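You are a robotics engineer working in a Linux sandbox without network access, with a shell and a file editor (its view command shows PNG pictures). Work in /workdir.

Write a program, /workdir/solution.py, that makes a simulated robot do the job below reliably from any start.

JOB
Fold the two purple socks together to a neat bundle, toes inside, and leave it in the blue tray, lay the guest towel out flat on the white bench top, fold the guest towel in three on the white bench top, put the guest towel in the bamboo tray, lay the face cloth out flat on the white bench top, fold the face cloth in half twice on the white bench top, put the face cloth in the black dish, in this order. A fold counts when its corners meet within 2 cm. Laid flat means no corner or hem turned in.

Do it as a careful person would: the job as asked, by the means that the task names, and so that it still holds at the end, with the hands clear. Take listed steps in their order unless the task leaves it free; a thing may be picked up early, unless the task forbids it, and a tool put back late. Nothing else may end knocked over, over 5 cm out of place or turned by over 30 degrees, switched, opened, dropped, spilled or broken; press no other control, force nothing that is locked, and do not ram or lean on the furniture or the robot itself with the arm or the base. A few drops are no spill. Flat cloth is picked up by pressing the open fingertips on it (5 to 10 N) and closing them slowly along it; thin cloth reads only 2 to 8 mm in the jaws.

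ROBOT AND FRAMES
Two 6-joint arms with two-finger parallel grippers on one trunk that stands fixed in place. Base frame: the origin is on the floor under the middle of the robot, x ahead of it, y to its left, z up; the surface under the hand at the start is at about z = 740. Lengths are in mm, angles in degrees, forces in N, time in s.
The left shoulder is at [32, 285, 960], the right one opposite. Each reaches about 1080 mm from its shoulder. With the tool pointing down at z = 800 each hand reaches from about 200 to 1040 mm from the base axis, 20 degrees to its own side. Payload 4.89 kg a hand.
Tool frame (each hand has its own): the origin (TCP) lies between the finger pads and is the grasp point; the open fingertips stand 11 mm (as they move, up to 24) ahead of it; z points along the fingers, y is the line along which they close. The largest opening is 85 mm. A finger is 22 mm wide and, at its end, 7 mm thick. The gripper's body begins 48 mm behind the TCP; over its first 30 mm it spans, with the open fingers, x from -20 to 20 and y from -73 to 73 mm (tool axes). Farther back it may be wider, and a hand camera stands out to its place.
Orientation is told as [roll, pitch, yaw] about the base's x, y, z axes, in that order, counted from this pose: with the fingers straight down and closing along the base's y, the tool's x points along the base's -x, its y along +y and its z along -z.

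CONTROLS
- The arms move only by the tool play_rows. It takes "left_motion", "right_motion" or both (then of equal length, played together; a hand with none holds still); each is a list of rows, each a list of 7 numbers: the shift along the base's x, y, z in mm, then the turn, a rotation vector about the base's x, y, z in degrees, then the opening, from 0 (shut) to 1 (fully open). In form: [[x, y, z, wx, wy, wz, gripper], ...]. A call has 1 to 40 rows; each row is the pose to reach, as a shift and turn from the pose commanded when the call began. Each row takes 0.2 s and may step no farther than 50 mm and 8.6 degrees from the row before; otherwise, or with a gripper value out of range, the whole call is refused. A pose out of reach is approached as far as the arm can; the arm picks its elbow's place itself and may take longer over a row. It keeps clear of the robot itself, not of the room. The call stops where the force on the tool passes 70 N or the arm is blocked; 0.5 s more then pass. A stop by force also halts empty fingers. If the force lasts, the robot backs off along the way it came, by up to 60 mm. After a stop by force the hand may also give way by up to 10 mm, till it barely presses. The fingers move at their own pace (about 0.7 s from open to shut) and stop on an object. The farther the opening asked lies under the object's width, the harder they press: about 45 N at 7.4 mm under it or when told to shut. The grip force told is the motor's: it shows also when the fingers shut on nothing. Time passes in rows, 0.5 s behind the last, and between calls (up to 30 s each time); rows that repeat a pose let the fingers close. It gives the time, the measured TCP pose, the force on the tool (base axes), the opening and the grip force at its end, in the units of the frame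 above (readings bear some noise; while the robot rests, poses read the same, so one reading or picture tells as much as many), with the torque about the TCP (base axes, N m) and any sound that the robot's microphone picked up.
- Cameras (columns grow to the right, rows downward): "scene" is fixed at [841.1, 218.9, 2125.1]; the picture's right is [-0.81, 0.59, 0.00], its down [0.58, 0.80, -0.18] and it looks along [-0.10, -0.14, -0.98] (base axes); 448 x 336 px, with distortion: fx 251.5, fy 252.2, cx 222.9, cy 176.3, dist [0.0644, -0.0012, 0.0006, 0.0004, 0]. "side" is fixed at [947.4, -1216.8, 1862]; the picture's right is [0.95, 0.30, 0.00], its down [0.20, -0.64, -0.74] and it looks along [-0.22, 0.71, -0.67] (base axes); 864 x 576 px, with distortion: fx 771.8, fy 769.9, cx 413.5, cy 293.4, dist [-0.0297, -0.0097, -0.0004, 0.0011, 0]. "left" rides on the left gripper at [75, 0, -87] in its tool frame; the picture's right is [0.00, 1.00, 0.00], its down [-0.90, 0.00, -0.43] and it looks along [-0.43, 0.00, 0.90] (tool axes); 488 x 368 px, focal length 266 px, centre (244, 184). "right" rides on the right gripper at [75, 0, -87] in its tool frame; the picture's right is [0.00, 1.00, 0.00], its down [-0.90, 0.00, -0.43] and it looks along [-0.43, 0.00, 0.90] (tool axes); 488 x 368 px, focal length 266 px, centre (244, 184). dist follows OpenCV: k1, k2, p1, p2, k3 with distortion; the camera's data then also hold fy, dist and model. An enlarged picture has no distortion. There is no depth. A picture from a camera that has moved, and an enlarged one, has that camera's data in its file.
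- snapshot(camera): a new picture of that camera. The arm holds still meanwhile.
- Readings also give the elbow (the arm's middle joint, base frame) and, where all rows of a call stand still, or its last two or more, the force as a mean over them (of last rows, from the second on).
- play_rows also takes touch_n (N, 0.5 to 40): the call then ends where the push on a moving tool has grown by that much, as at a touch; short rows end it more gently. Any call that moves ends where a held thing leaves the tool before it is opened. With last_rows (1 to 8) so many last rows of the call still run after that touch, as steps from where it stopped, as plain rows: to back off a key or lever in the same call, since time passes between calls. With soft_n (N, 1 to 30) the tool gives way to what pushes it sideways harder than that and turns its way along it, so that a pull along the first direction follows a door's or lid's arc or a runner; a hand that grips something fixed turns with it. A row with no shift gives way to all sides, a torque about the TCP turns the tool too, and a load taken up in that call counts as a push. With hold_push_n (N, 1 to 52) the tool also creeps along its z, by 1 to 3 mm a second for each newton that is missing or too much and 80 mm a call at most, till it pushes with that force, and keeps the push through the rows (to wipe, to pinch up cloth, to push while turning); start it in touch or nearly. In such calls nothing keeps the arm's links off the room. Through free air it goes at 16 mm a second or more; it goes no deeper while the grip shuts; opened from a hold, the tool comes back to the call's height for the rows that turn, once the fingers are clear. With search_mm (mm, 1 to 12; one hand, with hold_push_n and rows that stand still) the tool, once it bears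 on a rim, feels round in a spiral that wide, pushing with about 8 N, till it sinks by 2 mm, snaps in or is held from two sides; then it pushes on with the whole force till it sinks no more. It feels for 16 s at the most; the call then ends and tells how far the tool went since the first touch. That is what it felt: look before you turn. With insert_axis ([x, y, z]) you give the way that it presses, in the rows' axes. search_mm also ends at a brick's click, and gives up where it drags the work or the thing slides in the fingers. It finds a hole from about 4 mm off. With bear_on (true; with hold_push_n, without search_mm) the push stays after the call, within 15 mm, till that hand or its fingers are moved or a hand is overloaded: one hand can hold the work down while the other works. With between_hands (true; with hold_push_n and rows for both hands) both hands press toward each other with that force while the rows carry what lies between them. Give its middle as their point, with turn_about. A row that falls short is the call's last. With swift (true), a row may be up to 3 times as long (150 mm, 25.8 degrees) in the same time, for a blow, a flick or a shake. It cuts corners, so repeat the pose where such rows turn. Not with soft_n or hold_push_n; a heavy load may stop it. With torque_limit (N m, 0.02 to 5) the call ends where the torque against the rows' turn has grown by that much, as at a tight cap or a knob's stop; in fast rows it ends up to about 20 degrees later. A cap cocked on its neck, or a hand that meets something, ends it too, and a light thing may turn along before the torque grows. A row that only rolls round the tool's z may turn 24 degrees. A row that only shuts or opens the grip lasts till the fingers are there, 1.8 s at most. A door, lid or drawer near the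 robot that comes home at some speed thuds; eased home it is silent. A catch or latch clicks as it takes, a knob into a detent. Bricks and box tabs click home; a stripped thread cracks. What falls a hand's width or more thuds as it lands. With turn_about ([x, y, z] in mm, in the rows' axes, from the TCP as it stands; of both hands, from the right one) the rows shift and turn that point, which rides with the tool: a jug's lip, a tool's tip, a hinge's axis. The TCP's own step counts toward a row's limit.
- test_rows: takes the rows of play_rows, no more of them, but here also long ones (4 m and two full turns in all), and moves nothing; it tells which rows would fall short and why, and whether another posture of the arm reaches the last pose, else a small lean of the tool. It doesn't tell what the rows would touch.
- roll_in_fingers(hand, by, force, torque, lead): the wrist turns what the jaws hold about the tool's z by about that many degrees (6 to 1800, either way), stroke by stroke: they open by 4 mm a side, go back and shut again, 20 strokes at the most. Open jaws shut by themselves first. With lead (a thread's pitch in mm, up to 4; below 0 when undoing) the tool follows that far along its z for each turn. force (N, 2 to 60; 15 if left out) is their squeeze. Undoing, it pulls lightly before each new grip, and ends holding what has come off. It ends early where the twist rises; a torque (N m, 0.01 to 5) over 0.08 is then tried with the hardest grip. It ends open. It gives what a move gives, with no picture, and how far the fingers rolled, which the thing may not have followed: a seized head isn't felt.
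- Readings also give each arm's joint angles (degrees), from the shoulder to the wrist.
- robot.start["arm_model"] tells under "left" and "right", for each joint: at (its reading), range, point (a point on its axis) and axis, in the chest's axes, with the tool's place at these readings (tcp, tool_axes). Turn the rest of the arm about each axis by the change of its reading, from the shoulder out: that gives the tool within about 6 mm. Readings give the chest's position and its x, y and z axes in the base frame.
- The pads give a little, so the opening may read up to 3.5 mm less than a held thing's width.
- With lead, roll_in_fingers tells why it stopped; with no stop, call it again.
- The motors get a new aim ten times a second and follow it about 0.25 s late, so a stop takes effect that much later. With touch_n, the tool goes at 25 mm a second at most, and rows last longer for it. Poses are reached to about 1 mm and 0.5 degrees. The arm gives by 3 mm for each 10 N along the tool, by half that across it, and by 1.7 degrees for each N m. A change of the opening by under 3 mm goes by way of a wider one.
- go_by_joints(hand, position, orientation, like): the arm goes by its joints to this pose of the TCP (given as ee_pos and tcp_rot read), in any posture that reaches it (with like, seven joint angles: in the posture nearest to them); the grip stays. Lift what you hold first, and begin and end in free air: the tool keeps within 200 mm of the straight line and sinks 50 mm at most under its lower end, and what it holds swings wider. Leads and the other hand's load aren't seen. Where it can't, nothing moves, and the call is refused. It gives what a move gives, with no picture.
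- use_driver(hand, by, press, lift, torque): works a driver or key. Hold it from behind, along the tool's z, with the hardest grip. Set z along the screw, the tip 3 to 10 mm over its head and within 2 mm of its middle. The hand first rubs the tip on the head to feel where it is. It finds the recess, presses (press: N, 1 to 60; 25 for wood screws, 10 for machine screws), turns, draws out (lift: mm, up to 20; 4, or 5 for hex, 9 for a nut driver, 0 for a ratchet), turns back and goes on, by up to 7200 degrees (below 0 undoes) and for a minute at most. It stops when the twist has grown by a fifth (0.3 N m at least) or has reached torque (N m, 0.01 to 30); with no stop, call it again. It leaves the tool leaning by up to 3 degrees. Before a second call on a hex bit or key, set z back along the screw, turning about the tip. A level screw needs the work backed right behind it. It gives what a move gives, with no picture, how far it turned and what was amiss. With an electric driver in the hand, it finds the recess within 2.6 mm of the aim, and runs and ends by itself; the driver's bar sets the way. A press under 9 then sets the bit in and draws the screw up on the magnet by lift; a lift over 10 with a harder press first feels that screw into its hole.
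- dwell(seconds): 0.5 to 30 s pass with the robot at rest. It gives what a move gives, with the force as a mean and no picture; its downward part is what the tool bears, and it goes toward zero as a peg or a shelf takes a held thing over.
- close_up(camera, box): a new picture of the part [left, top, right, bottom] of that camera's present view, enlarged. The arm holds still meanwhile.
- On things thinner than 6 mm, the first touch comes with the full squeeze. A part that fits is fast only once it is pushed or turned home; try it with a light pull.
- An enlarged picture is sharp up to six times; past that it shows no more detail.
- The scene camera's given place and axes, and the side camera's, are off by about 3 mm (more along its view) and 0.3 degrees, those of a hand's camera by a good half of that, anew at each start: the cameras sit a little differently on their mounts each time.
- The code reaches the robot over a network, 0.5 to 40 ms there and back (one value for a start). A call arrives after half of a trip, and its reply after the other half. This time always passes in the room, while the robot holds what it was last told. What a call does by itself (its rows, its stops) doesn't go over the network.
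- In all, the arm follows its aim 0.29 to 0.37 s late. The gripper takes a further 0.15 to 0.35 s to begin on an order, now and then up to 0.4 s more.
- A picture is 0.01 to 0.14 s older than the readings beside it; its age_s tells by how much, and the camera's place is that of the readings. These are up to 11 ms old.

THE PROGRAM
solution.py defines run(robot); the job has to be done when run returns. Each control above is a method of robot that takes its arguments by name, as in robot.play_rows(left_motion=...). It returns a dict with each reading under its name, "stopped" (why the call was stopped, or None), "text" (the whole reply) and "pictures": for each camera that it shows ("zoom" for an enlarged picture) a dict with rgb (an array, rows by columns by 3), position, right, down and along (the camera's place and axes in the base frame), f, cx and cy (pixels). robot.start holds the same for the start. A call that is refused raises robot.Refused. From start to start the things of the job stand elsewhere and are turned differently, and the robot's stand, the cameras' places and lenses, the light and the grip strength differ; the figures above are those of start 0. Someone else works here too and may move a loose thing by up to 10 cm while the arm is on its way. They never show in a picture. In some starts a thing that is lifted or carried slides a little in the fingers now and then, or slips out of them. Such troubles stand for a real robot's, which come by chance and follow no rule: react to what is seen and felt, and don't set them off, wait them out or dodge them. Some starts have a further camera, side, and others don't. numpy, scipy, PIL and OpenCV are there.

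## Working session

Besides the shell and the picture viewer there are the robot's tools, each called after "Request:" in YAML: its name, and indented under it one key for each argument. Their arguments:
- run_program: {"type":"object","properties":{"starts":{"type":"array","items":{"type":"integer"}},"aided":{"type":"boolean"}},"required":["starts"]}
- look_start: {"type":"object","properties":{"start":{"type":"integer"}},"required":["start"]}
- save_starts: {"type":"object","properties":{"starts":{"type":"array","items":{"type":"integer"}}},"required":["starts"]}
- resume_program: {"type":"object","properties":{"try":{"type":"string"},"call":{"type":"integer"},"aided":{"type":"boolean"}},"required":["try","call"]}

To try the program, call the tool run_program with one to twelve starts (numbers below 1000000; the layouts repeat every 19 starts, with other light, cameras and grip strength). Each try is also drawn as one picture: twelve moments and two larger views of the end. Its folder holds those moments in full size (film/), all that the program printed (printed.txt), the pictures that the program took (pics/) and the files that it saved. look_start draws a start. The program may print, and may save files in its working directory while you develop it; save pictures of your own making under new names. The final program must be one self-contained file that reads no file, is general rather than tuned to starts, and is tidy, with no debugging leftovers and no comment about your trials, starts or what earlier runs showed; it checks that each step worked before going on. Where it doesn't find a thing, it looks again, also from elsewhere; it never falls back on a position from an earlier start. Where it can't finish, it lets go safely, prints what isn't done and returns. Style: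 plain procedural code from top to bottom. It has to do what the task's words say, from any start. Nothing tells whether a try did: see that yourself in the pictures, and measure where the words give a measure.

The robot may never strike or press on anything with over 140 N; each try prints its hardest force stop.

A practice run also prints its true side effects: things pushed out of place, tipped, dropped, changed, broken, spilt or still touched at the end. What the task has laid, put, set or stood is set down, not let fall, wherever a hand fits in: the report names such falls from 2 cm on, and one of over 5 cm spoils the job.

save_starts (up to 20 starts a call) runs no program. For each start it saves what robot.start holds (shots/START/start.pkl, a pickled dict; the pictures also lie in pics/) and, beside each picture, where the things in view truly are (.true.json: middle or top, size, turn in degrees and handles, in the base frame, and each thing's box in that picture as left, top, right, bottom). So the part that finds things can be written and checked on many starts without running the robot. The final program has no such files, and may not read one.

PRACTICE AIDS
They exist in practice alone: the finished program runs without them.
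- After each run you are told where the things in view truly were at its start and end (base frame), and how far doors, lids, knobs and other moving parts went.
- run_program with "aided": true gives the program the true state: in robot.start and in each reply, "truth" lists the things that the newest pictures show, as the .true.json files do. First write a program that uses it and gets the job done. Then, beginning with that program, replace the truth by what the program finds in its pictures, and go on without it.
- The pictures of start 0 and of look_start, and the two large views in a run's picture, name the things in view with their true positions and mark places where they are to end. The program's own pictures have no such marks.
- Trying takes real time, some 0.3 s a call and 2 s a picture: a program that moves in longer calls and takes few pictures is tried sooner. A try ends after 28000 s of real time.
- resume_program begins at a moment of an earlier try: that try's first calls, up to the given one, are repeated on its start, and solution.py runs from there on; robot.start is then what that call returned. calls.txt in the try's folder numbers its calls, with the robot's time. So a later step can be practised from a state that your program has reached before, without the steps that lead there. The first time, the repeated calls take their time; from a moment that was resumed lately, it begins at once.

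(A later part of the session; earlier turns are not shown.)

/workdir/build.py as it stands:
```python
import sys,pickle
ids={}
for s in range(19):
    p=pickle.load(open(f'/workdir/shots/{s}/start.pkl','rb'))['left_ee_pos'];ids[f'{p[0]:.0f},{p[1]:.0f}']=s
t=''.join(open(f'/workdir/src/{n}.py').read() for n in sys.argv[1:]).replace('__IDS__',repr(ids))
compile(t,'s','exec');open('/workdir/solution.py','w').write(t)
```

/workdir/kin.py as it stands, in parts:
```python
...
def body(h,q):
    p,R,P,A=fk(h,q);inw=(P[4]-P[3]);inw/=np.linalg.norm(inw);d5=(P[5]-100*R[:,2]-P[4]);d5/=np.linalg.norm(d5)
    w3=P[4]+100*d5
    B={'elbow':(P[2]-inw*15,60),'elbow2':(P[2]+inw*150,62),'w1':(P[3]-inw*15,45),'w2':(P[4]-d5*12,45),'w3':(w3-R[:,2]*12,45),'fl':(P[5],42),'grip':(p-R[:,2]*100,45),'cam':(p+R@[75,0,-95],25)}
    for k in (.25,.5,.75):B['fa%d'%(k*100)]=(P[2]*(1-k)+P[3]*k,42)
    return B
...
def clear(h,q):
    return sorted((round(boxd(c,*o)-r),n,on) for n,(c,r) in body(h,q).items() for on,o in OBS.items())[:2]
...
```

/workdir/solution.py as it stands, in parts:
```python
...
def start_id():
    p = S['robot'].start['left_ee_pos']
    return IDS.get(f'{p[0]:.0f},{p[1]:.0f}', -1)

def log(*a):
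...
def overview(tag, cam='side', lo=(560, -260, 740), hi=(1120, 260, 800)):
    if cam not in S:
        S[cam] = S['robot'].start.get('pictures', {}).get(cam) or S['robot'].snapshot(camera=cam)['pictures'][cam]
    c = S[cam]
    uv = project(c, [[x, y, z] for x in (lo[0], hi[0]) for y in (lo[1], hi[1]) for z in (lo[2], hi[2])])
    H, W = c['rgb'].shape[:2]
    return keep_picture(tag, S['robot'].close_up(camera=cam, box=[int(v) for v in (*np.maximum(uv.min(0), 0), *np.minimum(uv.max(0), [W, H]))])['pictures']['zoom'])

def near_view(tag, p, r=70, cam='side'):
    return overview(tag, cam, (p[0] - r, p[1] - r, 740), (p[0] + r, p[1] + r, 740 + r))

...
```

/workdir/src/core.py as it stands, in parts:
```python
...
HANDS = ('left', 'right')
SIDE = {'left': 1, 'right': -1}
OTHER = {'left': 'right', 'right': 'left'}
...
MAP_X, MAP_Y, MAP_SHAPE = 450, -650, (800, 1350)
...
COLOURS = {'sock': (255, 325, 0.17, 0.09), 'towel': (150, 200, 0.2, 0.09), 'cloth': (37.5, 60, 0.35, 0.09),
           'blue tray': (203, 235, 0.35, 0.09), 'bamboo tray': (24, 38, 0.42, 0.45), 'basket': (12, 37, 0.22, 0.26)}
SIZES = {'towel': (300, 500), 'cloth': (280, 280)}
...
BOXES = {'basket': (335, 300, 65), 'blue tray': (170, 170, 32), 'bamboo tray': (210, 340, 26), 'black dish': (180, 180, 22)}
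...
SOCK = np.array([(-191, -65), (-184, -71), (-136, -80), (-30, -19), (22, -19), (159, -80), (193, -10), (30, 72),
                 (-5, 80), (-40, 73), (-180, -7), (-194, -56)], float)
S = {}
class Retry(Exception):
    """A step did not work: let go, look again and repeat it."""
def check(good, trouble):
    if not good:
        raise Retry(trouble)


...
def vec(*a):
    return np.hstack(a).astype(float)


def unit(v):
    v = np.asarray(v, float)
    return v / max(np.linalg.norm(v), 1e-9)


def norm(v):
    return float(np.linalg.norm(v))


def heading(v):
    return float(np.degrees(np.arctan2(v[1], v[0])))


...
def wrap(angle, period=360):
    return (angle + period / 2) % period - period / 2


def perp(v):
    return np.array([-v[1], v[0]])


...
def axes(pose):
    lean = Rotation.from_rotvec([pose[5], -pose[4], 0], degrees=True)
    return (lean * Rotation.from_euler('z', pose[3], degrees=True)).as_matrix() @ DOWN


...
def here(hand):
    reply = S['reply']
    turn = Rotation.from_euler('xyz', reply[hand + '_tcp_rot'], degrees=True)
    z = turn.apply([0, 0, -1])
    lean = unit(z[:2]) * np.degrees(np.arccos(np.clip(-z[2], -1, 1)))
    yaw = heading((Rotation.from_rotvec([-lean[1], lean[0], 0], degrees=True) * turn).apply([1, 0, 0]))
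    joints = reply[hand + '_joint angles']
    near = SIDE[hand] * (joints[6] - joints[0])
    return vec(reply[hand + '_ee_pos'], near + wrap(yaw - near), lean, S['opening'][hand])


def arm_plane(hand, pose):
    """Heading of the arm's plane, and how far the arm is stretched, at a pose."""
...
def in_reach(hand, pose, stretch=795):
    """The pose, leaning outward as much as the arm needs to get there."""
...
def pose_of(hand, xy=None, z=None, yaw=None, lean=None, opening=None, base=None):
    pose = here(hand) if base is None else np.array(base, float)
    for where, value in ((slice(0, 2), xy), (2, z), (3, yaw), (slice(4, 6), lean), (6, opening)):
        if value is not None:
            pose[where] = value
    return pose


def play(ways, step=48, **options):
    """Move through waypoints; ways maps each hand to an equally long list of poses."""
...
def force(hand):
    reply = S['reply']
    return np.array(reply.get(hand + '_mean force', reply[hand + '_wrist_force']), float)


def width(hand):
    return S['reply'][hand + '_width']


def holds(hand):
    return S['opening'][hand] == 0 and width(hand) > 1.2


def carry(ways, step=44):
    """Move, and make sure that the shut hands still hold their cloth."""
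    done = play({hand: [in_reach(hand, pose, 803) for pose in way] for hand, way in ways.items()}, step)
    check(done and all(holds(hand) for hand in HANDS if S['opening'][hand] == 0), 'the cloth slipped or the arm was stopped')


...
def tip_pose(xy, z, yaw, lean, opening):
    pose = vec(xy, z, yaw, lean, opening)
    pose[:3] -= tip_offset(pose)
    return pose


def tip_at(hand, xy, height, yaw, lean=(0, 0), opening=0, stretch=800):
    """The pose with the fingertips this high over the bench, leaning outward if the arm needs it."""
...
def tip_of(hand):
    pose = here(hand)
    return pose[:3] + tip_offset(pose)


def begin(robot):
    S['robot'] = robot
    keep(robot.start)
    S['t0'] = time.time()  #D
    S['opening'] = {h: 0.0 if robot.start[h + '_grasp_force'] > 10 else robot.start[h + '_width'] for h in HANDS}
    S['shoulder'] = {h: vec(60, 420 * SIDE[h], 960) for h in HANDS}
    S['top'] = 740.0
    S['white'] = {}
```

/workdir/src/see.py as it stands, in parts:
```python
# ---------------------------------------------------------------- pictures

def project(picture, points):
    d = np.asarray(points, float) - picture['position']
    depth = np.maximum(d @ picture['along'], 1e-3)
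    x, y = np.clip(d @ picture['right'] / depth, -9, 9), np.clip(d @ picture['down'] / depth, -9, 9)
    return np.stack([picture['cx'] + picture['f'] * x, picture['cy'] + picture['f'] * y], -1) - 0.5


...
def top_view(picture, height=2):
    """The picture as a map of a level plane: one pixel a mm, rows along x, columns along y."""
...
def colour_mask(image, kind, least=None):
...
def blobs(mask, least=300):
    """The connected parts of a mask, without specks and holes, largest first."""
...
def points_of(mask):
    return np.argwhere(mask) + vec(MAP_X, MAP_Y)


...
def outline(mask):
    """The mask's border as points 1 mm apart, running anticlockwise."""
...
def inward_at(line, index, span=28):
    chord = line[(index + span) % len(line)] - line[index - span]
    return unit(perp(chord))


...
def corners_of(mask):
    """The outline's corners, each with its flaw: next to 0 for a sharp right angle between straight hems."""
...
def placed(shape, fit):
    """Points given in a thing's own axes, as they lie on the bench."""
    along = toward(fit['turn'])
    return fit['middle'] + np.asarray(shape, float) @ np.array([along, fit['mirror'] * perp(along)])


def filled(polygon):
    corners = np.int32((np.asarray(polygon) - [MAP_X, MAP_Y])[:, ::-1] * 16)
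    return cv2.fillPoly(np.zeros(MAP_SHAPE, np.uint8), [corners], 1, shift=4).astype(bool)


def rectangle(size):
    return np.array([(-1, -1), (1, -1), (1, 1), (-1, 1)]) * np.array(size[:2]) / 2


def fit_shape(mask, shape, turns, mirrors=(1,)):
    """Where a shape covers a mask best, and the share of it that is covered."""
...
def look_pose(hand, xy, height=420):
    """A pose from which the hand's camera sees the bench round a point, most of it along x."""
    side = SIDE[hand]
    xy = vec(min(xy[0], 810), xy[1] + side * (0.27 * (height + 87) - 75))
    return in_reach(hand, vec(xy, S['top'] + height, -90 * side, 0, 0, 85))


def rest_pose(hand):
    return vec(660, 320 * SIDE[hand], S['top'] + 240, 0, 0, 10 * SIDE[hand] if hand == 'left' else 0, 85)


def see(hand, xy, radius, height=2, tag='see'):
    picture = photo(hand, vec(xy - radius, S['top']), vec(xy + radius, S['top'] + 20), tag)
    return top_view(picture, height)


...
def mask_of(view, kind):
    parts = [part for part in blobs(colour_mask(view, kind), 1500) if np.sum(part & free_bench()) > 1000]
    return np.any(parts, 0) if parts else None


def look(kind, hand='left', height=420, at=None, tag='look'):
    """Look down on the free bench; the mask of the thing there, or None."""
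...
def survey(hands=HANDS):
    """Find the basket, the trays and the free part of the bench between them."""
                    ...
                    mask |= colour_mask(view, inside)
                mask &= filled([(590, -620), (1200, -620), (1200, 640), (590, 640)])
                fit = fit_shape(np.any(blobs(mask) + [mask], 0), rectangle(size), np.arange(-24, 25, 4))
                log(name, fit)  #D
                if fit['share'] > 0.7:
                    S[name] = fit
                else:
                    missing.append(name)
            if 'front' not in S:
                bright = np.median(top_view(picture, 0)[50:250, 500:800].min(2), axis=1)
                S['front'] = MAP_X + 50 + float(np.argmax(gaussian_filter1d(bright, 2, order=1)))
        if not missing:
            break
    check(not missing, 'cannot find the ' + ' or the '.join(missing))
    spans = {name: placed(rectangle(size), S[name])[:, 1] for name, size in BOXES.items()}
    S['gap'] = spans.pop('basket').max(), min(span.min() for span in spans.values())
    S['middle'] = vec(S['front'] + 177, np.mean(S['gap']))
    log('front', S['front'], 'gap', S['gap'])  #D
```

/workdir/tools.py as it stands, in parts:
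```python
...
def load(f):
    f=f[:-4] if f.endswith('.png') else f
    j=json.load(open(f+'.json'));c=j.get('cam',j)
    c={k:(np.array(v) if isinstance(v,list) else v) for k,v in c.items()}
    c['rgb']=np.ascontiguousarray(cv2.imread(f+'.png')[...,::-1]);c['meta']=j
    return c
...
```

View /workdir/v/a.png

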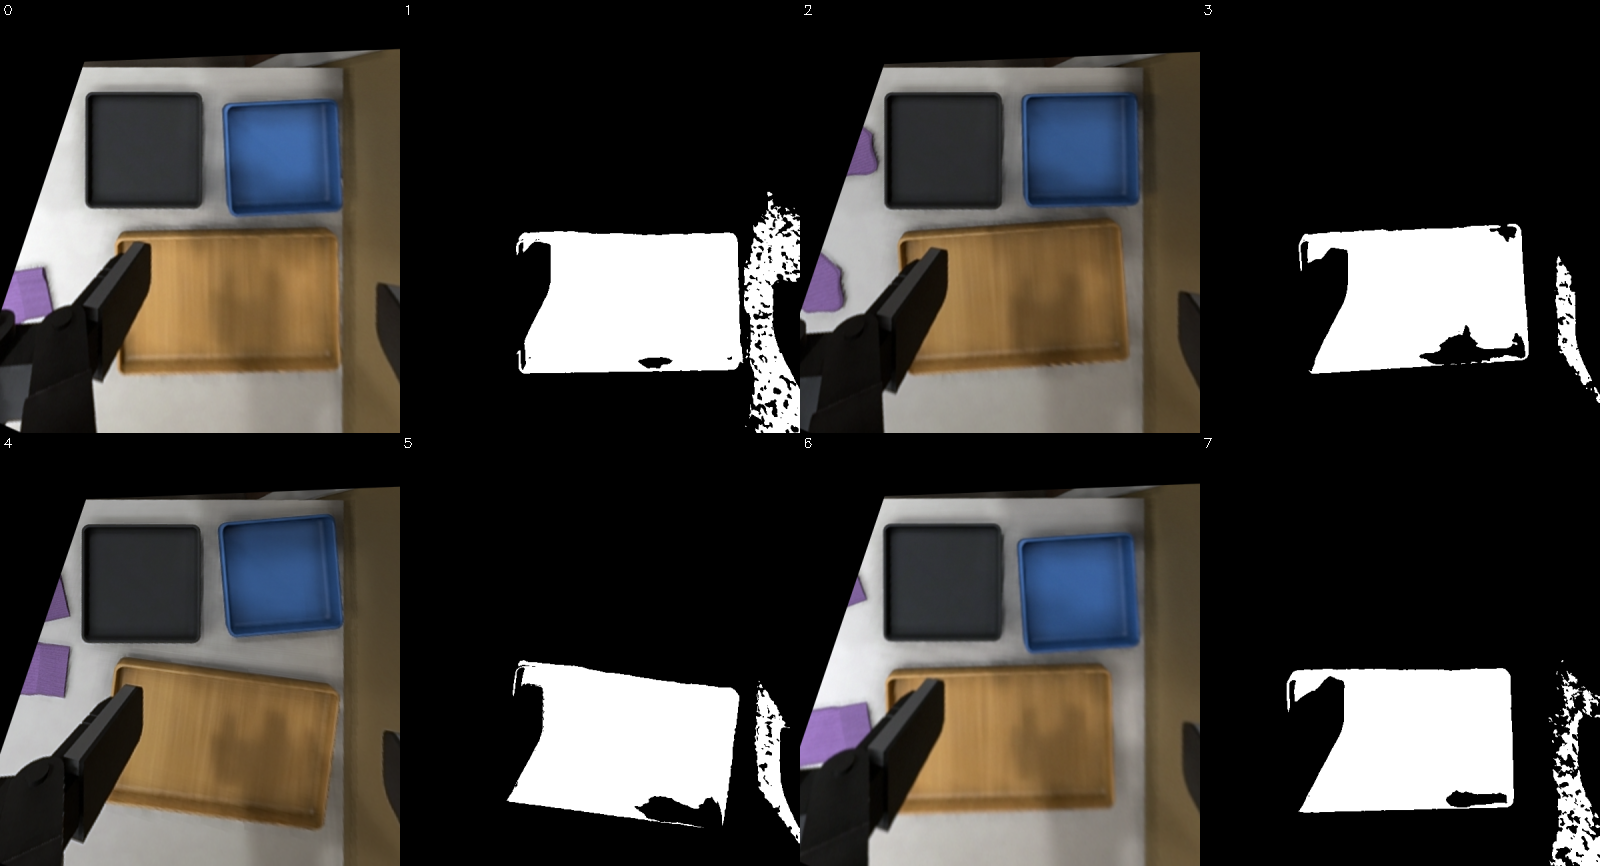

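```bash
cd /workdir; sed -i "s/'bamboo tray': (24, 38, 0.42, 0.45)/'bamboo tray': (24, 37, 0.5, 0.3)/" src/core.py
python - <<'E'
t=open('src/see.py').read()
t=t.replace("""            if 'front' not in S:
                bright = np.median(top_view(picture, 0)[50:250, 500:800].min(2), axis=1)
                S['front'] = MAP_X + 50 + float(np.argmax(gaussian_filter1d(bright, 2, order=1)))
""","""            if hand == 'right' and 'front' not in S:
                bright = np.percentile(top_view(picture, 0)[60:220, 440:700].min(2), 70, axis=1)
                S['front'] = MAP_X + 60 + float(np.argmax(gaussian_filter1d(bright, 2, order=1)))
""")
open('src/see.py','w').write(t)
E
cat > src/grip.py <<'E'
# ---------------------------------------------------------------- gripping cloth

def raised(pose, by):
    return pose + vec(0, 0, by, 0, 0, 0, 0)


def nearest_yaw(inward, near):
    """The yaw next to a given one at which the jaws close along a direction."""
    return near + wrap(heading(inward) + 90 - near, 180)


def edge_grip(edge, inward, near, layers=1):
    """A pinch at a cloth's edge or corner; bite is how far in the inner finger stands."""
    opening, lip, still, tilt = S['pinch']
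    return {'at': edge + inward * (lip + opening / 2), 'inward': inward, 'yaw': nearest_yaw(inward, near), 'opening': opening,
            'bite': lip + opening, 'height': 3 * layers, 'still': still, 'tilt': tilt * layers ** 0.5}


def grip_pose(hand, grip, height):
    """The pose for a pinch; where the arm has to lean, it keeps both fingertips level if it can."""
    outward = unit(grip['at'] - S['shoulder'][hand][:2])
    across = perp(grip['inward'])
    way = across * np.sign(across @ outward) if abs(across @ outward) > 0.4 else outward
    for angle in range(60):
        lean = way * angle + grip['inward'] * grip.get('tilt', 0)
        pose = tip_pose(grip['at'], S['top'] + height, grip['yaw'], lean, grip['opening'])
        if arm_plane(hand, raised(pose, -5))[1] < 805:
            break
    return pose


def touch(hand, depth, push=3):
    """Lower the hand till it bears on something."""
    return not play({hand: [raised(here(hand), -depth)]}, step=6, touch_n=push)


def pinch(grips, press=2.3, push=3):
    """Press the open fingertips on the cloth and close them slowly along it."""
    poses = {hand: grip_pose(hand, grip, grip['height'] + 6) for hand, grip in grips.items()}
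    check(play({hand: [in_reach(hand, raised(pose, 90), 803), pose] for hand, pose in poses.items()}), 'the arm was stopped')
    ways = {}
    for hand, grip in grips.items():
        check(touch(hand, grip['height'] + 14, push), 'the fingers felt nothing')
        now, tip = here(hand), tip_of(hand)
        grip['felt'] = tip[2] + 0.3 * force(hand)[2] - S['top']
        log('touch', hand, tip, force(hand)[2], 'felt', grip['felt'], 'lean', now[4:6])  #D
        z = tip[2] - press + 0.3 * (force(hand)[2] - 2)
        slope = abs(axes(now)[2, 1]) * bool(grip.get('tilt'))
        ways[hand] = []
        for k, part in enumerate((0, 0.25, 0.5, 0.75, 1, 1)):
            shut = grip['opening'] * min(part, 1 - 0.12)
            xy = tip[:2] + grip['inward'] * shut / 2 * grip.get('still', 0)
            ways[hand].append(tip_pose(xy, z + 0.01 * k + shut * slope * 0.5, now[3], now[4:6], grip['opening'] * (1 - part)))
    play(ways)
    for h in grips: log('PINCH', h, S['pinch'], 'f', force(h)[2], 'w', width(h), S['reply'][h + '_grasp_force'])  #D
    check(all(holds(hand) for hand in grips), 'the fingers shut on nothing')


def let_go(outward, opening=28, wipe=None):
    """Open the hands and draw them off over the ends that they held, which smooths those out."""
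    wipe = S['wipe'] if wipe is None else wipe
    ways = {}
    for hand, way in outward.items():
        now, tip = here(hand), tip_of(hand)
        lift = max(0, 0.3 * force(hand)[2]) + 1.5
        opened = tip_pose(tip[:2], tip[2] + lift, now[3], now[4:6], opening)
        away = in_reach(hand, opened + vec(way * wipe, 1, 0, 0, 0, 0), 808)
        ways[hand] = [opened, raised(opened, 0.1), raised(opened, 0.2), away, in_reach(hand, raised(away, 70), 803)]
    play(ways, step=[48, 48, 48, 16, 40])


def put_down():
    """Lower whatever the hands still hold onto the free bench, let go, and lift them clear."""
    for hand in HANDS:
        if S['opening'][hand] == 0 and holds(hand):
            tip = tip_of(hand)
            xy = np.clip(tip[:2], [S['front'] + 130, S['gap'][0] + 110], [860, S['gap'][1] - 110])
            yaw = here(hand)[3]
            play({hand: [tip_at(hand, xy, max(tip[2] - S['top'], 90), yaw), tip_at(hand, xy, 40, yaw)]}, step=40)
            let_go({hand: np.zeros(2)}, 60)
        pose = pose_of(hand, opening=85)
        pose[2] = max(pose[2], S['top'] + 180)
        play({hand: [in_reach(hand, pose), rest_pose(hand)]})


def fold(grips, targets, under):
    """Pinch edges and lay them over; targets maps each hand to where its edge ends and the way it then points."""
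    pinch(grips)
    ways = {}
    for hand, grip in grips.items():
        edge, outward = targets[hand]
        start, end = tip_of(hand)[:2], edge - outward * (grip['bite'] - 2)
        yaw = grip['yaw'] + wrap(heading(outward) - heading(grip['inward']))
        rise = 0.4 * norm(end - start) + under
        ways[hand] = [tip_at(hand, start + (end - start) * part, max(rise * high, grip['felt']) + low, grip['yaw'] + (yaw - grip['yaw']) * part,
                             -outward * S['back'] * part)
                      for part, high, low in ((0.08, 0.35, 8), (0.3, 0.85, 8), (0.5, 1, 8), (0.75, 0.8, 10), (0.93, 0.35, under + 10),
                                              (1, 0, under + 14))]
    carry(ways, 26)
    for hand in grips:
        touch(hand, under + 20, 2)
    log('laid', [tip_of(h) for h in grips])  #D
    let_go({hand: targets[hand][1] for hand in grips})


E
cat > src/socks.py <<'E'
# ---------------------------------------------------------------- the socks

def find_sock(mask, other=None):
    if other:
        mask = mask * np.where(filled(placed(SOCK, other)), 0.3, 1)
    return fit_shape(mask, SOCK, np.arange(0, 360, 4), (1, -1))


def overhang(mask, polygon):
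    """How far a mask reaches beyond a polygon."""
    return float(cv2.distanceTransform((~filled(polygon)).astype(np.uint8), cv2.DIST_L2, 5)[mask].max())


def way_of(fit, direction):
    return placed(direction, fit) - fit['middle']


def stack_socks(upper, lower):
    """Lift one sock by the inner edge of its ends, stand its heel on the other one's and tip it over."""
    ends = sorted(([-150, -77], [157, -78]), key=lambda end: -placed(end, upper)[1])
    ends = dict(zip(HANDS, ends))
    inward = {hand: way_of(upper, unit([0.3 * (end[0] > 0), 1])) for hand, end in ends.items()}
    grips = {hand: edge_grip(placed(end, upper), inward[hand], -90 * SIDE[hand]) for hand, end in ends.items()}
    pinch(grips)
    across = way_of(lower, [0, 1])
    flip = -1 if upper['mirror'] != lower['mirror'] else 1
    ways = {}
    for hand, end in ends.items():
        goal = way_of(lower, unit([0.3 * (end[0] > 0), 1]))
        last = placed(end, lower) + goal * (grips[hand]['bite'] - 2)
        yaw = grips[hand]['yaw'] + wrap(heading(goal * flip) - heading(inward[hand]))
        depth = 158 - grips[hand]['bite']
        heel = last + across * depth
        first = tip_of(hand)[:2]
        ways[hand] = [tip_at(hand, first + way_of(upper, [0, 0.5 * depth]), 0.8 * depth, grips[hand]['yaw']),
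                      tip_at(hand, first + way_of(upper, [0, 0.6 * depth]), depth + 45, grips[hand]['yaw']),
                      tip_at(hand, heel + across * 10, depth + 45, yaw)]
        ways[hand] += [tip_at(hand, heel - across * depth * np.sin(angle), 8 + depth * np.cos(angle) - 14 * np.sin(2 * angle), yaw,
                              across * S['back'] * np.sin(angle))
                       for angle in np.radians([0, 15, 35, 60, 88])]
    carry(ways, [36, 36, 36, 16, 16, 24, 24, 24])
    for hand in HANDS:
        touch(hand, 14, 2)
    let_go({hand: -across for hand in HANDS})


def edge_along(mask, through, direction, band=16):
    """The mask's last point on a line."""
    points = points_of(mask) - through
    run = points[np.abs(points @ perp(direction)) < band] @ direction
    check(len(run), 'the cloth is not where it should be')
    return through + direction * np.percentile(run, 99)


def fold_socks_at(mask, crease, direction, landing, layers, under):
    """Fold over what lies beyond a crease in one direction, so that it points in another."""
    for _ in range(3):
        edge = edge_along(mask, crease, direction)
        flap = (edge - crease) @ direction
        if flap < 35:
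            return mask
        hand = 'left' if edge[1] > S['middle'][1] else 'right'
        grip = edge_grip(edge, -direction, 0, layers)
        log('fold', hand, edge, flap)  #D
        fold({hand: grip}, {hand: (crease + landing * (flap - under - 3 * layers), landing)}, under + 3 * layers)
        mask = look('sock', hand, 300, crease, 'fold')
    raise Retry('the socks did not stay folded')


def bundle_socks():
    mask = look('sock', tag='socks')
    first = find_sock(mask)
    lower, upper = sorted((first, find_sock(mask, first)), key=lambda sock: sock['middle'][0])
    log('socks', lower, upper)  #D
    stack_socks(upper, lower)
    mask = look('sock', at=lower['middle'] + [60, 0], tag='stack')
    pair = find_sock(mask)
    log('stacked', pair, overhang(mask, placed(SOCK, pair)), mask.sum())  #D
    foot, leg = way_of(pair, [-0.868, -0.497]), way_of(pair, [0.905, -0.425])
    heel = placed([-5, 41], pair)
    if S['parts'] == 4:
        mask = fold_socks_at(mask, heel + foot * 112, foot, -foot, 2, 6)
        mask = fold_socks_at(mask, heel, foot, leg, 4, 6)
        mask = fold_socks_at(mask, heel + leg * 106, leg, -leg, 2, 18)
        return mask, leg
    mask = fold_socks_at(mask, heel + foot * 74, foot, way_of(pair, [1, -0.02]), 2, 6)
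    mask = fold_socks_at(mask, heel + leg * 68, leg, way_of(pair, [-1, -0.02]), 2, 12)
    return mask, way_of(pair, [1, 0])


def stow_socks(mask, along):
    middle = points_of(mask).mean(0)
    inward = perp(along) if S['across'] else along
    grip = {'at': middle, 'inward': inward, 'yaw': nearest_yaw(inward, -80), 'opening': S['wide'], 'height': 34}
    pinch({'left': grip}, press=4, push=6)
    tray = S['blue tray']
    yaw = tray['turn'] - 90
    carry({'left': [tip_at('left', middle, 130, grip['yaw'])]}, 30)
    near_view('bundle', vec(middle), 130)  #D
    carry({'left': [tip_at('left', tray['middle'], 130, yaw, (0, 22)), tip_at('left', tray['middle'], 45, yaw, (0, 22))]}, 36)
    touch('left', 40, 2)
    log('in tray', tip_of('left'))  #D
    let_go({'left': np.zeros(2)}, 80)
    play({'left': [vec(tray['middle'] + [0, -70], S['top'] + 240, -90, 0, 22, 85)]})
    see('left', tray['middle'], 110, tag='tray')


E
cat > src/flat.py <<'E'
# ---------------------------------------------------------------- laying a cloth out flat

def take_from_basket(kind):
    hand, basket = 'right', S['basket']
    play({hand: [look_pose(hand, basket['middle'], 380)], 'left': [rest_pose('left')]})
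    view = see(hand, basket['middle'], 190, 25, 'basket')
    inside = filled(placed(rectangle(BOXES['basket']), basket))
    parts = blobs(colour_mask(view, kind) & inside, 2000)
    check(parts, 'cannot find the ' + kind)
    others = np.any([colour_mask(view, other, 0.45) for other in SIZES if other != kind], 0)
    depth, free, wall = (cv2.distanceTransform(mask.astype(np.uint8), cv2.DIST_L2, 5) for mask in (parts[0], ~others, inside))
    score = np.minimum(depth, 22) - 0.3 * np.maximum(0, depth - 26) - 0.5 * np.maximum(0, 55 - free) - 0.5 * np.maximum(0, 75 - wall)
    spread = cv2.GaussianBlur(parts[0].astype(np.float32), (0, 0), 40)
    xy = np.array(np.unravel_index(np.argmax(np.where(parts[0], score - 12 * spread, -99)), MAP_SHAPE)) + vec(MAP_X, MAP_Y)
    inward = perp(unit(points_of(parts[0]).mean(0) - xy))
    grip = {'at': xy, 'inward': inward, 'yaw': nearest_yaw(inward, 20), 'opening': 50, 'height': 60}
    play({hand: [grip_pose(hand, grip, 150)]})
    pinch({hand: grip}, 3, 6)
    return hand


def draw_out(hand, kind):
    """Lift the cloth till it hangs free, then draw its lower part along the bench."""
    side, front, y = SIDE[hand], S['front'], S['middle'][1]
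    diagonal = norm(SIZES[kind])
    tip, lean = tip_of(hand), vec(10, -side * 25)
    start, end = vec(front + 100, y - side * 90), vec(front + 290, y + side * 175)
    low = max(diagonal - 390, 90)
    carry({hand: [tip_at(hand, np.minimum(tip[:2], [840, 900]), 0.6 * diagonal + 70, here(hand)[3]),
                  tip_at(hand, start, diagonal + 5, 0, lean), tip_at(hand, start, diagonal + 4, 0, lean)],
           OTHER[hand]: [rest_pose(OTHER[hand])] * 3})
    carry({hand: [tip_at(hand, start + (end - start) * 0.8, low + 25, 0, lean), tip_at(hand, end, low, 0, lean)],
           OTHER[hand]: [rest_pose(OTHER[hand]), look_pose(OTHER[hand], vec(front + 190, y - side * 50), 330)]}, 34)
    mask = mask_of(see(OTHER[hand], vec(front + 190, y - side * 30), 190, 3, 'tip'), kind)
    check(mask is not None, 'the cloth is not on the bench')
    return mask, low


def corner_grip(hand, corner, near=None):
    return edge_grip(corner['at'], corner['inward'], -60 * SIDE[hand] if near is None else near)


def stretch(most):
    """Pull the hands apart till the cloth between them is taut; the distance between the grips."""
    ways = {hand: [here(hand) + vec(0, SIDE[hand] * most / 2, 0, 0, 0, 0, 0)] for hand in HANDS}
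    taut = not play(ways, step=4, touch_n=2.5)
    span = norm(tip_of('left') - tip_of('right'))
    log('stretch', taut, span, force('left'), force('right'), width('left'), width('right'), S['reply']['stopped'])  #D
    check(all(holds(hand) for hand in HANDS), 'the cloth slipped')
    return span


def hold_apart(x, span, height, yaw, stretch=800):
    """Poses of both hands, either side of the middle of the free bench."""
    return {hand: tip_at(hand, vec(x, S['middle'][1] + SIDE[hand] * span / 2), height, yaw * SIDE[hand], (0, -15 * SIDE[hand]), 0, stretch)
            for hand in HANDS}


def carry_apart(poses, step=40):
    carry({hand: [pose[hand] for pose in poses] for hand in HANDS}, step)


def spread(kind, span):
    """The hands hold opposite corners: let the other two hang, and trail them on the bench."""
    front, drop = S['front'], 0.8 * SIZES[kind][0]
    carry({hand: [tip_at(hand, tip_of(hand)[:2], max(tip_of(hand)[2] - S['top'], 150), here(hand)[3], here(hand)[4:6]),
                  hold_apart(front + 60, span, drop + 60, 0)[hand]] for hand in HANDS})
    span = stretch(norm(SIZES[kind]) - span) - 14
    overview('span', 'side', hi=(900, 260, 1100))  #D
    low = 95 if span > np.ptp(S['gap']) - 60 else 50
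    carry_apart([hold_apart(front + x, span, height, 0) for x, height in ((60, drop + 30), (190, drop - 70), (310, low))], 32)


def take_neighbour(keeper, kind):
    """One hand keeps its corner of the spread cloth, the other takes the next corner along the short hem."""
    hand = OTHER[keeper]
    held = tip_of(keeper)
    spot = vec(held[0] - 20, S['middle'][1] + SIDE[hand] * 130)
    carry({hand: [tip_at(hand, spot, 90, 0), tip_at(hand, spot, 25, 0)]})
    let_go({hand: np.zeros(2)}, 50)
    guess = vec(held[0] - 150, held[1] + SIDE[hand] * 170)
    play({hand: [look_pose(hand, guess + [0, SIDE[hand] * 30], 300)]})
    mask = mask_of(see(hand, guess, 170, 3, 'apex'), kind)
    check(mask is not None, 'the cloth is not on the bench')
    corners = [c for c in corners_of(mask) if 110 < norm(c['at'] - held[:2]) < SIZES[kind][0] + 10 and c['at'][0] < held[0] - 50]
    log('apex', held, corners)  #D
    check(corners, 'the next corner does not show')
    corner = min(corners, key=lambda c: c['at'][0] + 8 * c['flaw'])
    pinch({hand: corner_grip(hand, corner, -90 * SIDE[hand])})


def lay_down(kind):
    """The hands hold the ends of a short hem: let the cloth hang, then draw it onto the bench."""
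    wide, long = SIZES[kind]
    front, bite = S['front'], sum(S['pinch'][:2]) * 0.7
    span = min(norm(tip_of('left') - tip_of('right')), wide - 2 * bite - 20)
    length = long - bite
    end = front + 22 + length
    yaw = 140 if end > 960 else -45
    carry({hand: [tip_at(hand, tip_of(hand)[:2] - [15, 0], 130, here(hand)[3], (0, -15 * SIDE[hand])),
                  hold_apart(front + 90, span, length + 40, yaw)[hand]] for hand in HANDS})
    span = stretch(wide - span) - 8
    overview('hold', 'side', lo=(480, -260, 740), hi=(900, 260, 1300))  #D
    way = [(front - 35, length + 40), (front - 35, length - 50), (front + 60, length - 100), (end - 110, 55), (end - 25, 18), (end, 7)]
    carry_apart([hold_apart(x, span, height, yaw, 803) for x, height in way], [36, 30, 30, 36, 26, 14])
    log('laid', tip_of('left'), tip_of('right'), here('left'), force('left'), force('right'))  #D
    let_go({hand: unit([1, 0.6 * SIDE[hand]]) for hand in HANDS})


def flat_corners(mask, kind):
    """The four corners of a cloth that lies flat, or None."""
    corners = sorted(corners_of(mask), key=lambda c: c['flaw'])[:4]
    if len(corners) < 4 or corners[3]['flaw'] > 2.5:
        return None
    points = np.array([c['at'] for c in sorted(corners, key=lambda c: c['index'])])
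    log('quad', np.linalg.norm(points - np.roll(points, 1, 0), axis=1), mask.sum(), filled(points).sum())  #D
    whole = mask.sum() > 0.75 * np.prod(SIZES[kind]) and np.sum(filled(points) ^ mask) < 0.04 * mask.sum()
    return points if whole else None


def short_hem(mask, kind):
    """The two corners of a short hem that lies clear and straight, the left one first; or None."""
    line = outline(mask)
    corners = [c for c in corners_of(mask) if c['flaw'] < 2.2 and c['at'][0] < 960]
    hems = []
    for a in corners:
        for b in corners:
            length, run = norm(a['at'] - b['at']), (b['index'] - a['index']) % len(line)
            if abs(length / SIZES[kind][0] - 0.97) < 0.1 and run < 1.06 * length:
                hems.append(sorted((a, b), key=lambda c: -c['at'][1]))
    return min(hems, key=lambda hem: hem[0]['flaw'] + hem[1]['flaw'] + (hem[1]['at'][1] - hem[0]['at'][1]) / 60, default=None)


def take_corner(mask, last):
    """Pinch the clearest corner, away from where the cloth was last held."""
    low, high = S['gap']
    corners = [c for c in corners_of(mask) if low + 12 < c['at'][1] < high - 12 and S['front'] + 5 < c['at'][0] < 930]
    log('corners', corners)  #D
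    check(corners, 'no corner shows')
    corner = min(corners, key=lambda c: c['flaw'] - (0 if last is None else norm(c['at'] - last) / 90))
    hand = 'left' if corner['at'][1] > S['middle'][1] else 'right'
    pinch({hand: corner_grip(hand, corner)})
    return hand


def unfold(hand, kind):
    """From one hand's hold: if that is a corner, get the next corner too and lay the cloth down."""
    mask, height = draw_out(hand, kind)
    held = tip_of(hand)[:2]
    corners = corners_of(mask)
    tip = max(corners, key=lambda c: norm(c['at'] - held) - 6 * c['flaw'])
    length = norm(tip['at'] - held) + height - 20
    log('length', length, tip)  #D
    if length < norm(SIZES[kind]) - 95:
        return held
    other = OTHER[hand]
    if kind == 'cloth':
        line = outline(mask)
        index = min(((tip['index'] + k) % len(line) for k in (-75, 75)), key=lambda i: line[i][0] - SIDE[other] * line[i][1])
        tip = {'at': line[index], 'inward': inward_at(line, index, 20)}
        length -= 50
    pinch({other: corner_grip(other, tip)})
    spread(kind, length - 80)
    take_neighbour(hand, kind)
    lay_down(kind)
    return None


def lay_flat(kind):
    last, mask = None, None
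    for attempt in range(S['rounds']):
        try:
            hem = mask is not None and short_hem(mask, kind)
            if hem:
                log('HEM', hem)  #D
                pinch({hand: corner_grip(hand, corner, (45 if kind == 'towel' else -135) * SIDE[hand]) for hand, corner in zip(HANDS, hem)})
                lay_down(kind)
            else:
                last = unfold(take_from_basket(kind) if mask is None else take_corner(mask, last), kind)
        except Retry as trouble:
            log('RETRY', trouble)  #D
        if any(S['opening'][hand] == 0 for hand in HANDS):
            put_down()
        mask = look(kind)
        if mask is not None and flat_corners(mask, kind) is not None:
            log('FLAT', attempt)  #D
            return mask
    raise Retry('it does not lie flat')


E
cat > src/e3.py <<'E'
def clear_socks():
    for _ in range(3):
        mask = look('sock', tag='left')
        if mask is None: return
        d = cv2.distanceTransform(mask.astype(np.uint8), cv2.DIST_L2, 5)
        p = np.array(np.unravel_index(np.argmax(d), MAP_SHAPE)) + vec(MAP_X, MAP_Y)
        try:
            pinch({'left': {'at': p, 'inward': vec(1, 0), 'yaw': -90, 'opening': 60, 'height': 34}}, 4, 6)
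            carry({'left': [tip_at('left', p, 280, -90), tip_at('left', S['blue tray']['middle'], 280, -90, (0, 25)), tip_at('left', S['blue tray']['middle'], 60, -90, (0, 25))]})
            let_go({'left': np.zeros(2)}, 70)
        except Retry: put_down()

STARTS = [0, 1, 2, 3, 4, 5, 6, 7, 8, 11, 13, 16]
def run(robot):
    begin(robot)
    i = STARTS.index(start_id())
    S['pinch'] = [(36, -2, 0, 0), (32, 9, 1, 0), (26, 8, 1, 0), (36, -2, 1, 5)][i % 4]
    S['wipe'], S['back'] = [(45, 0), (0, 25), (0, 0)][i % 3]
    S['parts'] = 3 + (i // 2) % 2 if i < 8 else 4 - (i // 2) % 2
    S['across'], S['wide'] = [(1, 85), (0, 85), (1, 60)][i // 4]
    S['rounds'] = 4
    kind = ['towel', 'cloth'][(i + i // 4) % 2]
    log({k: S[k] for k in ('pinch', 'wipe', 'back', 'parts', 'across', 'wide')}, kind)
    survey()
    try:
        stow_socks(*bundle_socks())
    except Exception as e:
        import traceback; log('SOCKS', traceback.format_exc()[-300:] if not isinstance(e, Retry) else e); put_down()
    clear_socks()
    try:
        lay_flat(kind)
    except Retry as e:
        log('END', e)
E
cat > mock.py <<'E'
"""dry run: ideal arms, rendered flat shapes; checks code, reach and clearance"""
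import sys,os,numpy as np,cv2,pickle,kin
from scipy.spatial.transform import Rotation as Rot
class Refused(Exception):pass
class Mock:
    Refused=Refused
    def __init__(s,start,scene):
        s.start=pickle.load(open(f'/workdir/shots/{start}/start.pkl','rb'));s.scene=scene;s.t=0;s.bad={};s.calls=0
        s.p={h:np.array(s.start[h+'_ee_pos'],float) for h in('left','right')};s.R={h:kin.R0.copy() for h in s.p};s.o={h:1. for h in s.p}
        s.q={h:kin.ik(h,s.p[h],s.R[h])[0] for h in s.p};s.f={h:0 for h in s.p}
    def reply(s,stopped=None,pics={}):
        r={'time_s':s.t,'stopped':stopped,'text':'','pictures':pics};s.calls+=1
        for h in s.p:
            q=s.q[h]
            r.update({h+'_ee_pos':s.p[h].tolist(),h+'_tcp_rot':Rot.from_matrix(s.R[h]@kin.R0).as_euler('xyz',degrees=True).tolist(),h+'_wrist_force':[0,0,s.f[h]],h+'_width':max(4,s.o[h]*85),h+'_grasp_force':40,h+'_joint angles':[q[0],q[1],0,q[2],q[3],q[4],q[5]]})
        return r
    def note(s,k,v):
        import traceback
        w='>'.join(f.name for f in traceback.extract_stack() if f.filename=='sol' and f.name not in('play','carry','run','carry_apart'))
        s.bad[(w,k)]=min(v,s.bad.get((w,k),1e9))
    def play_rows(s,left_motion=None,right_motion=None,touch_n=None,**o):
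        M={h:np.array(m) for h,m in(('left',left_motion),('right',right_motion)) if m};n=len(next(iter(M.values())));assert n<=40
        p0=dict(s.p);R0=dict(s.R);k=3 if o.get('swift') else 1
        for h in M:s.f[h]=0
        for i in range(n):
            for h,m in M.items():
                p=p0[h]+m[i,:3];R=Rot.from_rotvec(m[i,3:6],degrees=True).as_matrix()@R0[h]
                assert np.linalg.norm(p-s.p[h])<=50*k and np.degrees(Rot.from_matrix(R@s.R[h].T).magnitude())<=8.6*k,'step'
                s.p[h],s.R[h],s.o[h]=p,R,m[i,6];s.q[h],e=kin.ik(h,p,R,s.q[h],1)
                if e>2:s.note(h+' reach',-round(e))
                for c,a,b in kin.clear(h,s.q[h]):
                    if c<12 and not(a=='grip' and b in('basket','trays')):s.note(f'{h} {a} {b}',c)
            A,B=kin.body('left',s.q['left']),kin.body('right',s.q['right'])
            c,a,b=min((round(np.linalg.norm(u[0]-v[0])-u[1]-v[1]),a,b) for a,u in A.items() for b,v in B.items())
            if c<25:s.note(f'arms {a} {b}',c)
            s.t+=.2
            if touch_n and any(m[-1,2]<-3 and (s.p[h]+s.R[h][:,2]*22)[2]<746+s.o[h]*40*abs(s.R[h][2,1])+9*abs(s.R[h][2,0]) or (m[-1,2]<-3 and i==n-1) for h,m in M.items()):
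                for h in M:s.f[h]=2.5
                s.t+=.5;return s.reply('touch as much as')
        s.t+=.5;return s.reply()
    def dwell(s,seconds):s.t+=seconds;return s.reply()
    def pic(s,camera,box=(0,0,488,368)):
        h=camera if camera in s.p else 'left';R=s.R[h];z=488/(box[2]-box[0])
        c={'position':s.p[h]+R@[75,0,-87],'right':R[:,1],'down':R@[-.903,0,-.43],'along':R@[-.43,0,.903],'f':266*z,'cx':(244-box[0])*z,'cy':(184-box[1])*z}
        im=np.full((368,488,3),(40,25,20),np.uint8)
        import traceback
        where=[f.name for f in traceback.extract_stack() if f.filename=='sol']
        for poly,zz,col in s.scene(where):
            d=np.c_[poly,np.full(len(poly),740+zz)]-c['position'];dep=np.maximum(d@c['along'],30)
            uv=np.c_[c['cx']+c['f']*(d@c['right'])/dep,c['cy']+c['f']*(d@c['down'])/dep]-.5
            cv2.fillPoly(im,[np.int32(uv*16)],col,cv2.LINE_AA,4)
        return dict(c,rgb=im)
    def snapshot(s,camera):return s.reply(pics={camera:s.pic(camera)})
    def close_up(s,camera,box):return s.reply(pics={'zoom':s.pic(camera,box if camera in s.p else (0,0,488,368))})
def rect(x,y,a,b,t=0):
    u=np.array([np.cos(np.radians(t)),np.sin(np.radians(t))]);return np.array([x,y])+np.array([(-a,-b),(a,-b),(a,b),(-a,b)])/2@np.array([u,[-u[1],u[0]]])
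COL={'sock':(120,60,150),'towel':(40,130,120),'cloth':(200,155,50)}
BASE=[(rect(583+178+355*i,-562+149+297*j,356,298),0,(200,200,200)) for i in range(2) for j in range(4)]+[(rect(800,-370,335,300,3),65,(110,85,65)),(rect(708,313,180,180),22,(40,40,42)),(rect(716,530,170,170,3),32,(60,110,190)),(rect(940,435,210,340,-2),26,(170,128,70))]
def dry(start,scene,pre=None):
    os.makedirs('/tmp/dry',exist_ok=True);os.chdir('/tmp/dry');os.system('rm -f *')
    g={};exec(compile(open('/workdir/solution.py').read(),'sol','exec'),g)
    m=Mock(start,lambda w:BASE+scene(g,w))
    if pre:pre(g)
    g['run'](m)
    for k,v in m.bad.items():print('  !',k,v)
    print('sim s',round(m.t),'calls',m.calls);return g
E
cat > d3.py <<'E'
from mock import *
import sys
def make(mirror):
    n={'sock':0,'look':0}
    def scene(g,w):
        P=g['placed'];o=[(rect(780,-420,150,100),25,COL['towel']),(rect(880,-350,60,160),25,COL['cloth'])]
        A={'middle':np.array([670,0.]),'turn':100,'mirror':1};B={'middle':np.array([900,-20.]),'turn':80,'mirror':mirror}
        if 'bundle_socks' in w:
            n['sock']+=1;k=(n['sock']-1)//2;K=g['SOCK'].copy()
            if k==0:return o+[(P(K,A),2,COL['sock']),(P(K,B),2,COL['sock'])]
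            if g['S']['parts']==4:
                if k>=2:K[:,0]=np.maximum(K[:,0],-100)
                if k>=3:K[:,0]=np.maximum(K[:,0],-10)
                if k>=4:K[:,0]=np.minimum(K[:,0],90)
            else:
                if k>=2:K[:,0]=np.maximum(K[:,0],-70)
                if k>=3:K[:,0]=np.minimum(K[:,0],60)
            return o+[(P(K,A),2,COL['sock'])]
        if 'lay_flat' in w and 'take_from_basket' not in w:
            f=[f for f in __import__('inspect').stack() if f.function=='lay_flat'][0].frame.f_locals;kind=f['kind'];a=f['attempt'];W,L=g['SIZES'][kind];c=COL[kind]
            t=g['tip_of']
            if 'draw_out' in w:
                h=[f for f in __import__('inspect').stack() if f.function=='draw_out'][0].frame.f_locals['hand'];p=t(h)[:2];u=np.array([-.58,-.81*g['SIDE'][h]]);v=np.array([-u[1],u[0]]);d=(180 if a==0 else np.hypot(W,L)-40-(t(h)[2]-740)+20)
                return o+[(np.array([p,p+u*(d-80)+v*80,p+u*d,p+u*(d-80)-v*80]),3,c)]
            if 'take_neighbour' in w:
                h=[h for h in('left','right') if g['holds'](h)][0];p=t(h)[:2];s=g['SIDE'][h]
                return o+[(np.array([p,p+[-150,-s*140],p+[0,-s*300]]),3,c)]
            if a==0:return o+[(rect(760,0,200,150,30),2,c)]
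            if a==1:
                r=rect(610+L/2,10,L,W);return o+[(np.vstack([r[0],r[1]-[60,0],r[1]+[0,60],r[2:]]),2,c)]
            return o+[(rect(610+L/2,10,L,W),2,c)]
        return o
    return scene
for s,m in ((0,1),(3,-1)):
    dry(s,make(m));print(open('/tmp/dry/log.txt').read()[:int(sys.argv[1])] if s==0 else ''.join(l for l in open('/tmp/dry/log.txt') if any(k in l for k in('RETRY','SOCKS','FLAT','END','HEM'))))
E
python build.py core see grip socks flat dev e3 && time python d3.py 5000 | cut -c1-220
```

```text
numpy/_core/fromnumeric.py:3860: RuntimeWarning: Mean of empty slice.
  return _methods._mean(a, axis=axis, dtype=dtype,
numpy/_core/_methods.py:136: RuntimeWarning: invalid value encountered in divide
  ret = um.true_divide(
Traceback (most recent call last):
  File "/workdir/d3.py", line 35, in <module>
    dry(s,make(m));print(open('/tmp/dry/log.txt').read()[:int(sys.argv[1])] if s==0 else ''.join(l for l in open('/tmp/dry/log.txt') if any(k in l for k in('RETRY','SOCKS','FLAT','END','HEM'))))
    ~~~^^^^^^^^^^^
  File "/workdir/mock.py", line 64, in dry
    g['run'](m)
    ~~~~~~~~^^^
  File "sol", line 942, in run
  File "sol", line 462, in survey
  File "sol", line 30, in check
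Retry: cannot find the blue tray or the bamboo tray or the black dish or the basket

real	0m4.912s
user	0m4.563s
sys	0m0.759s
```

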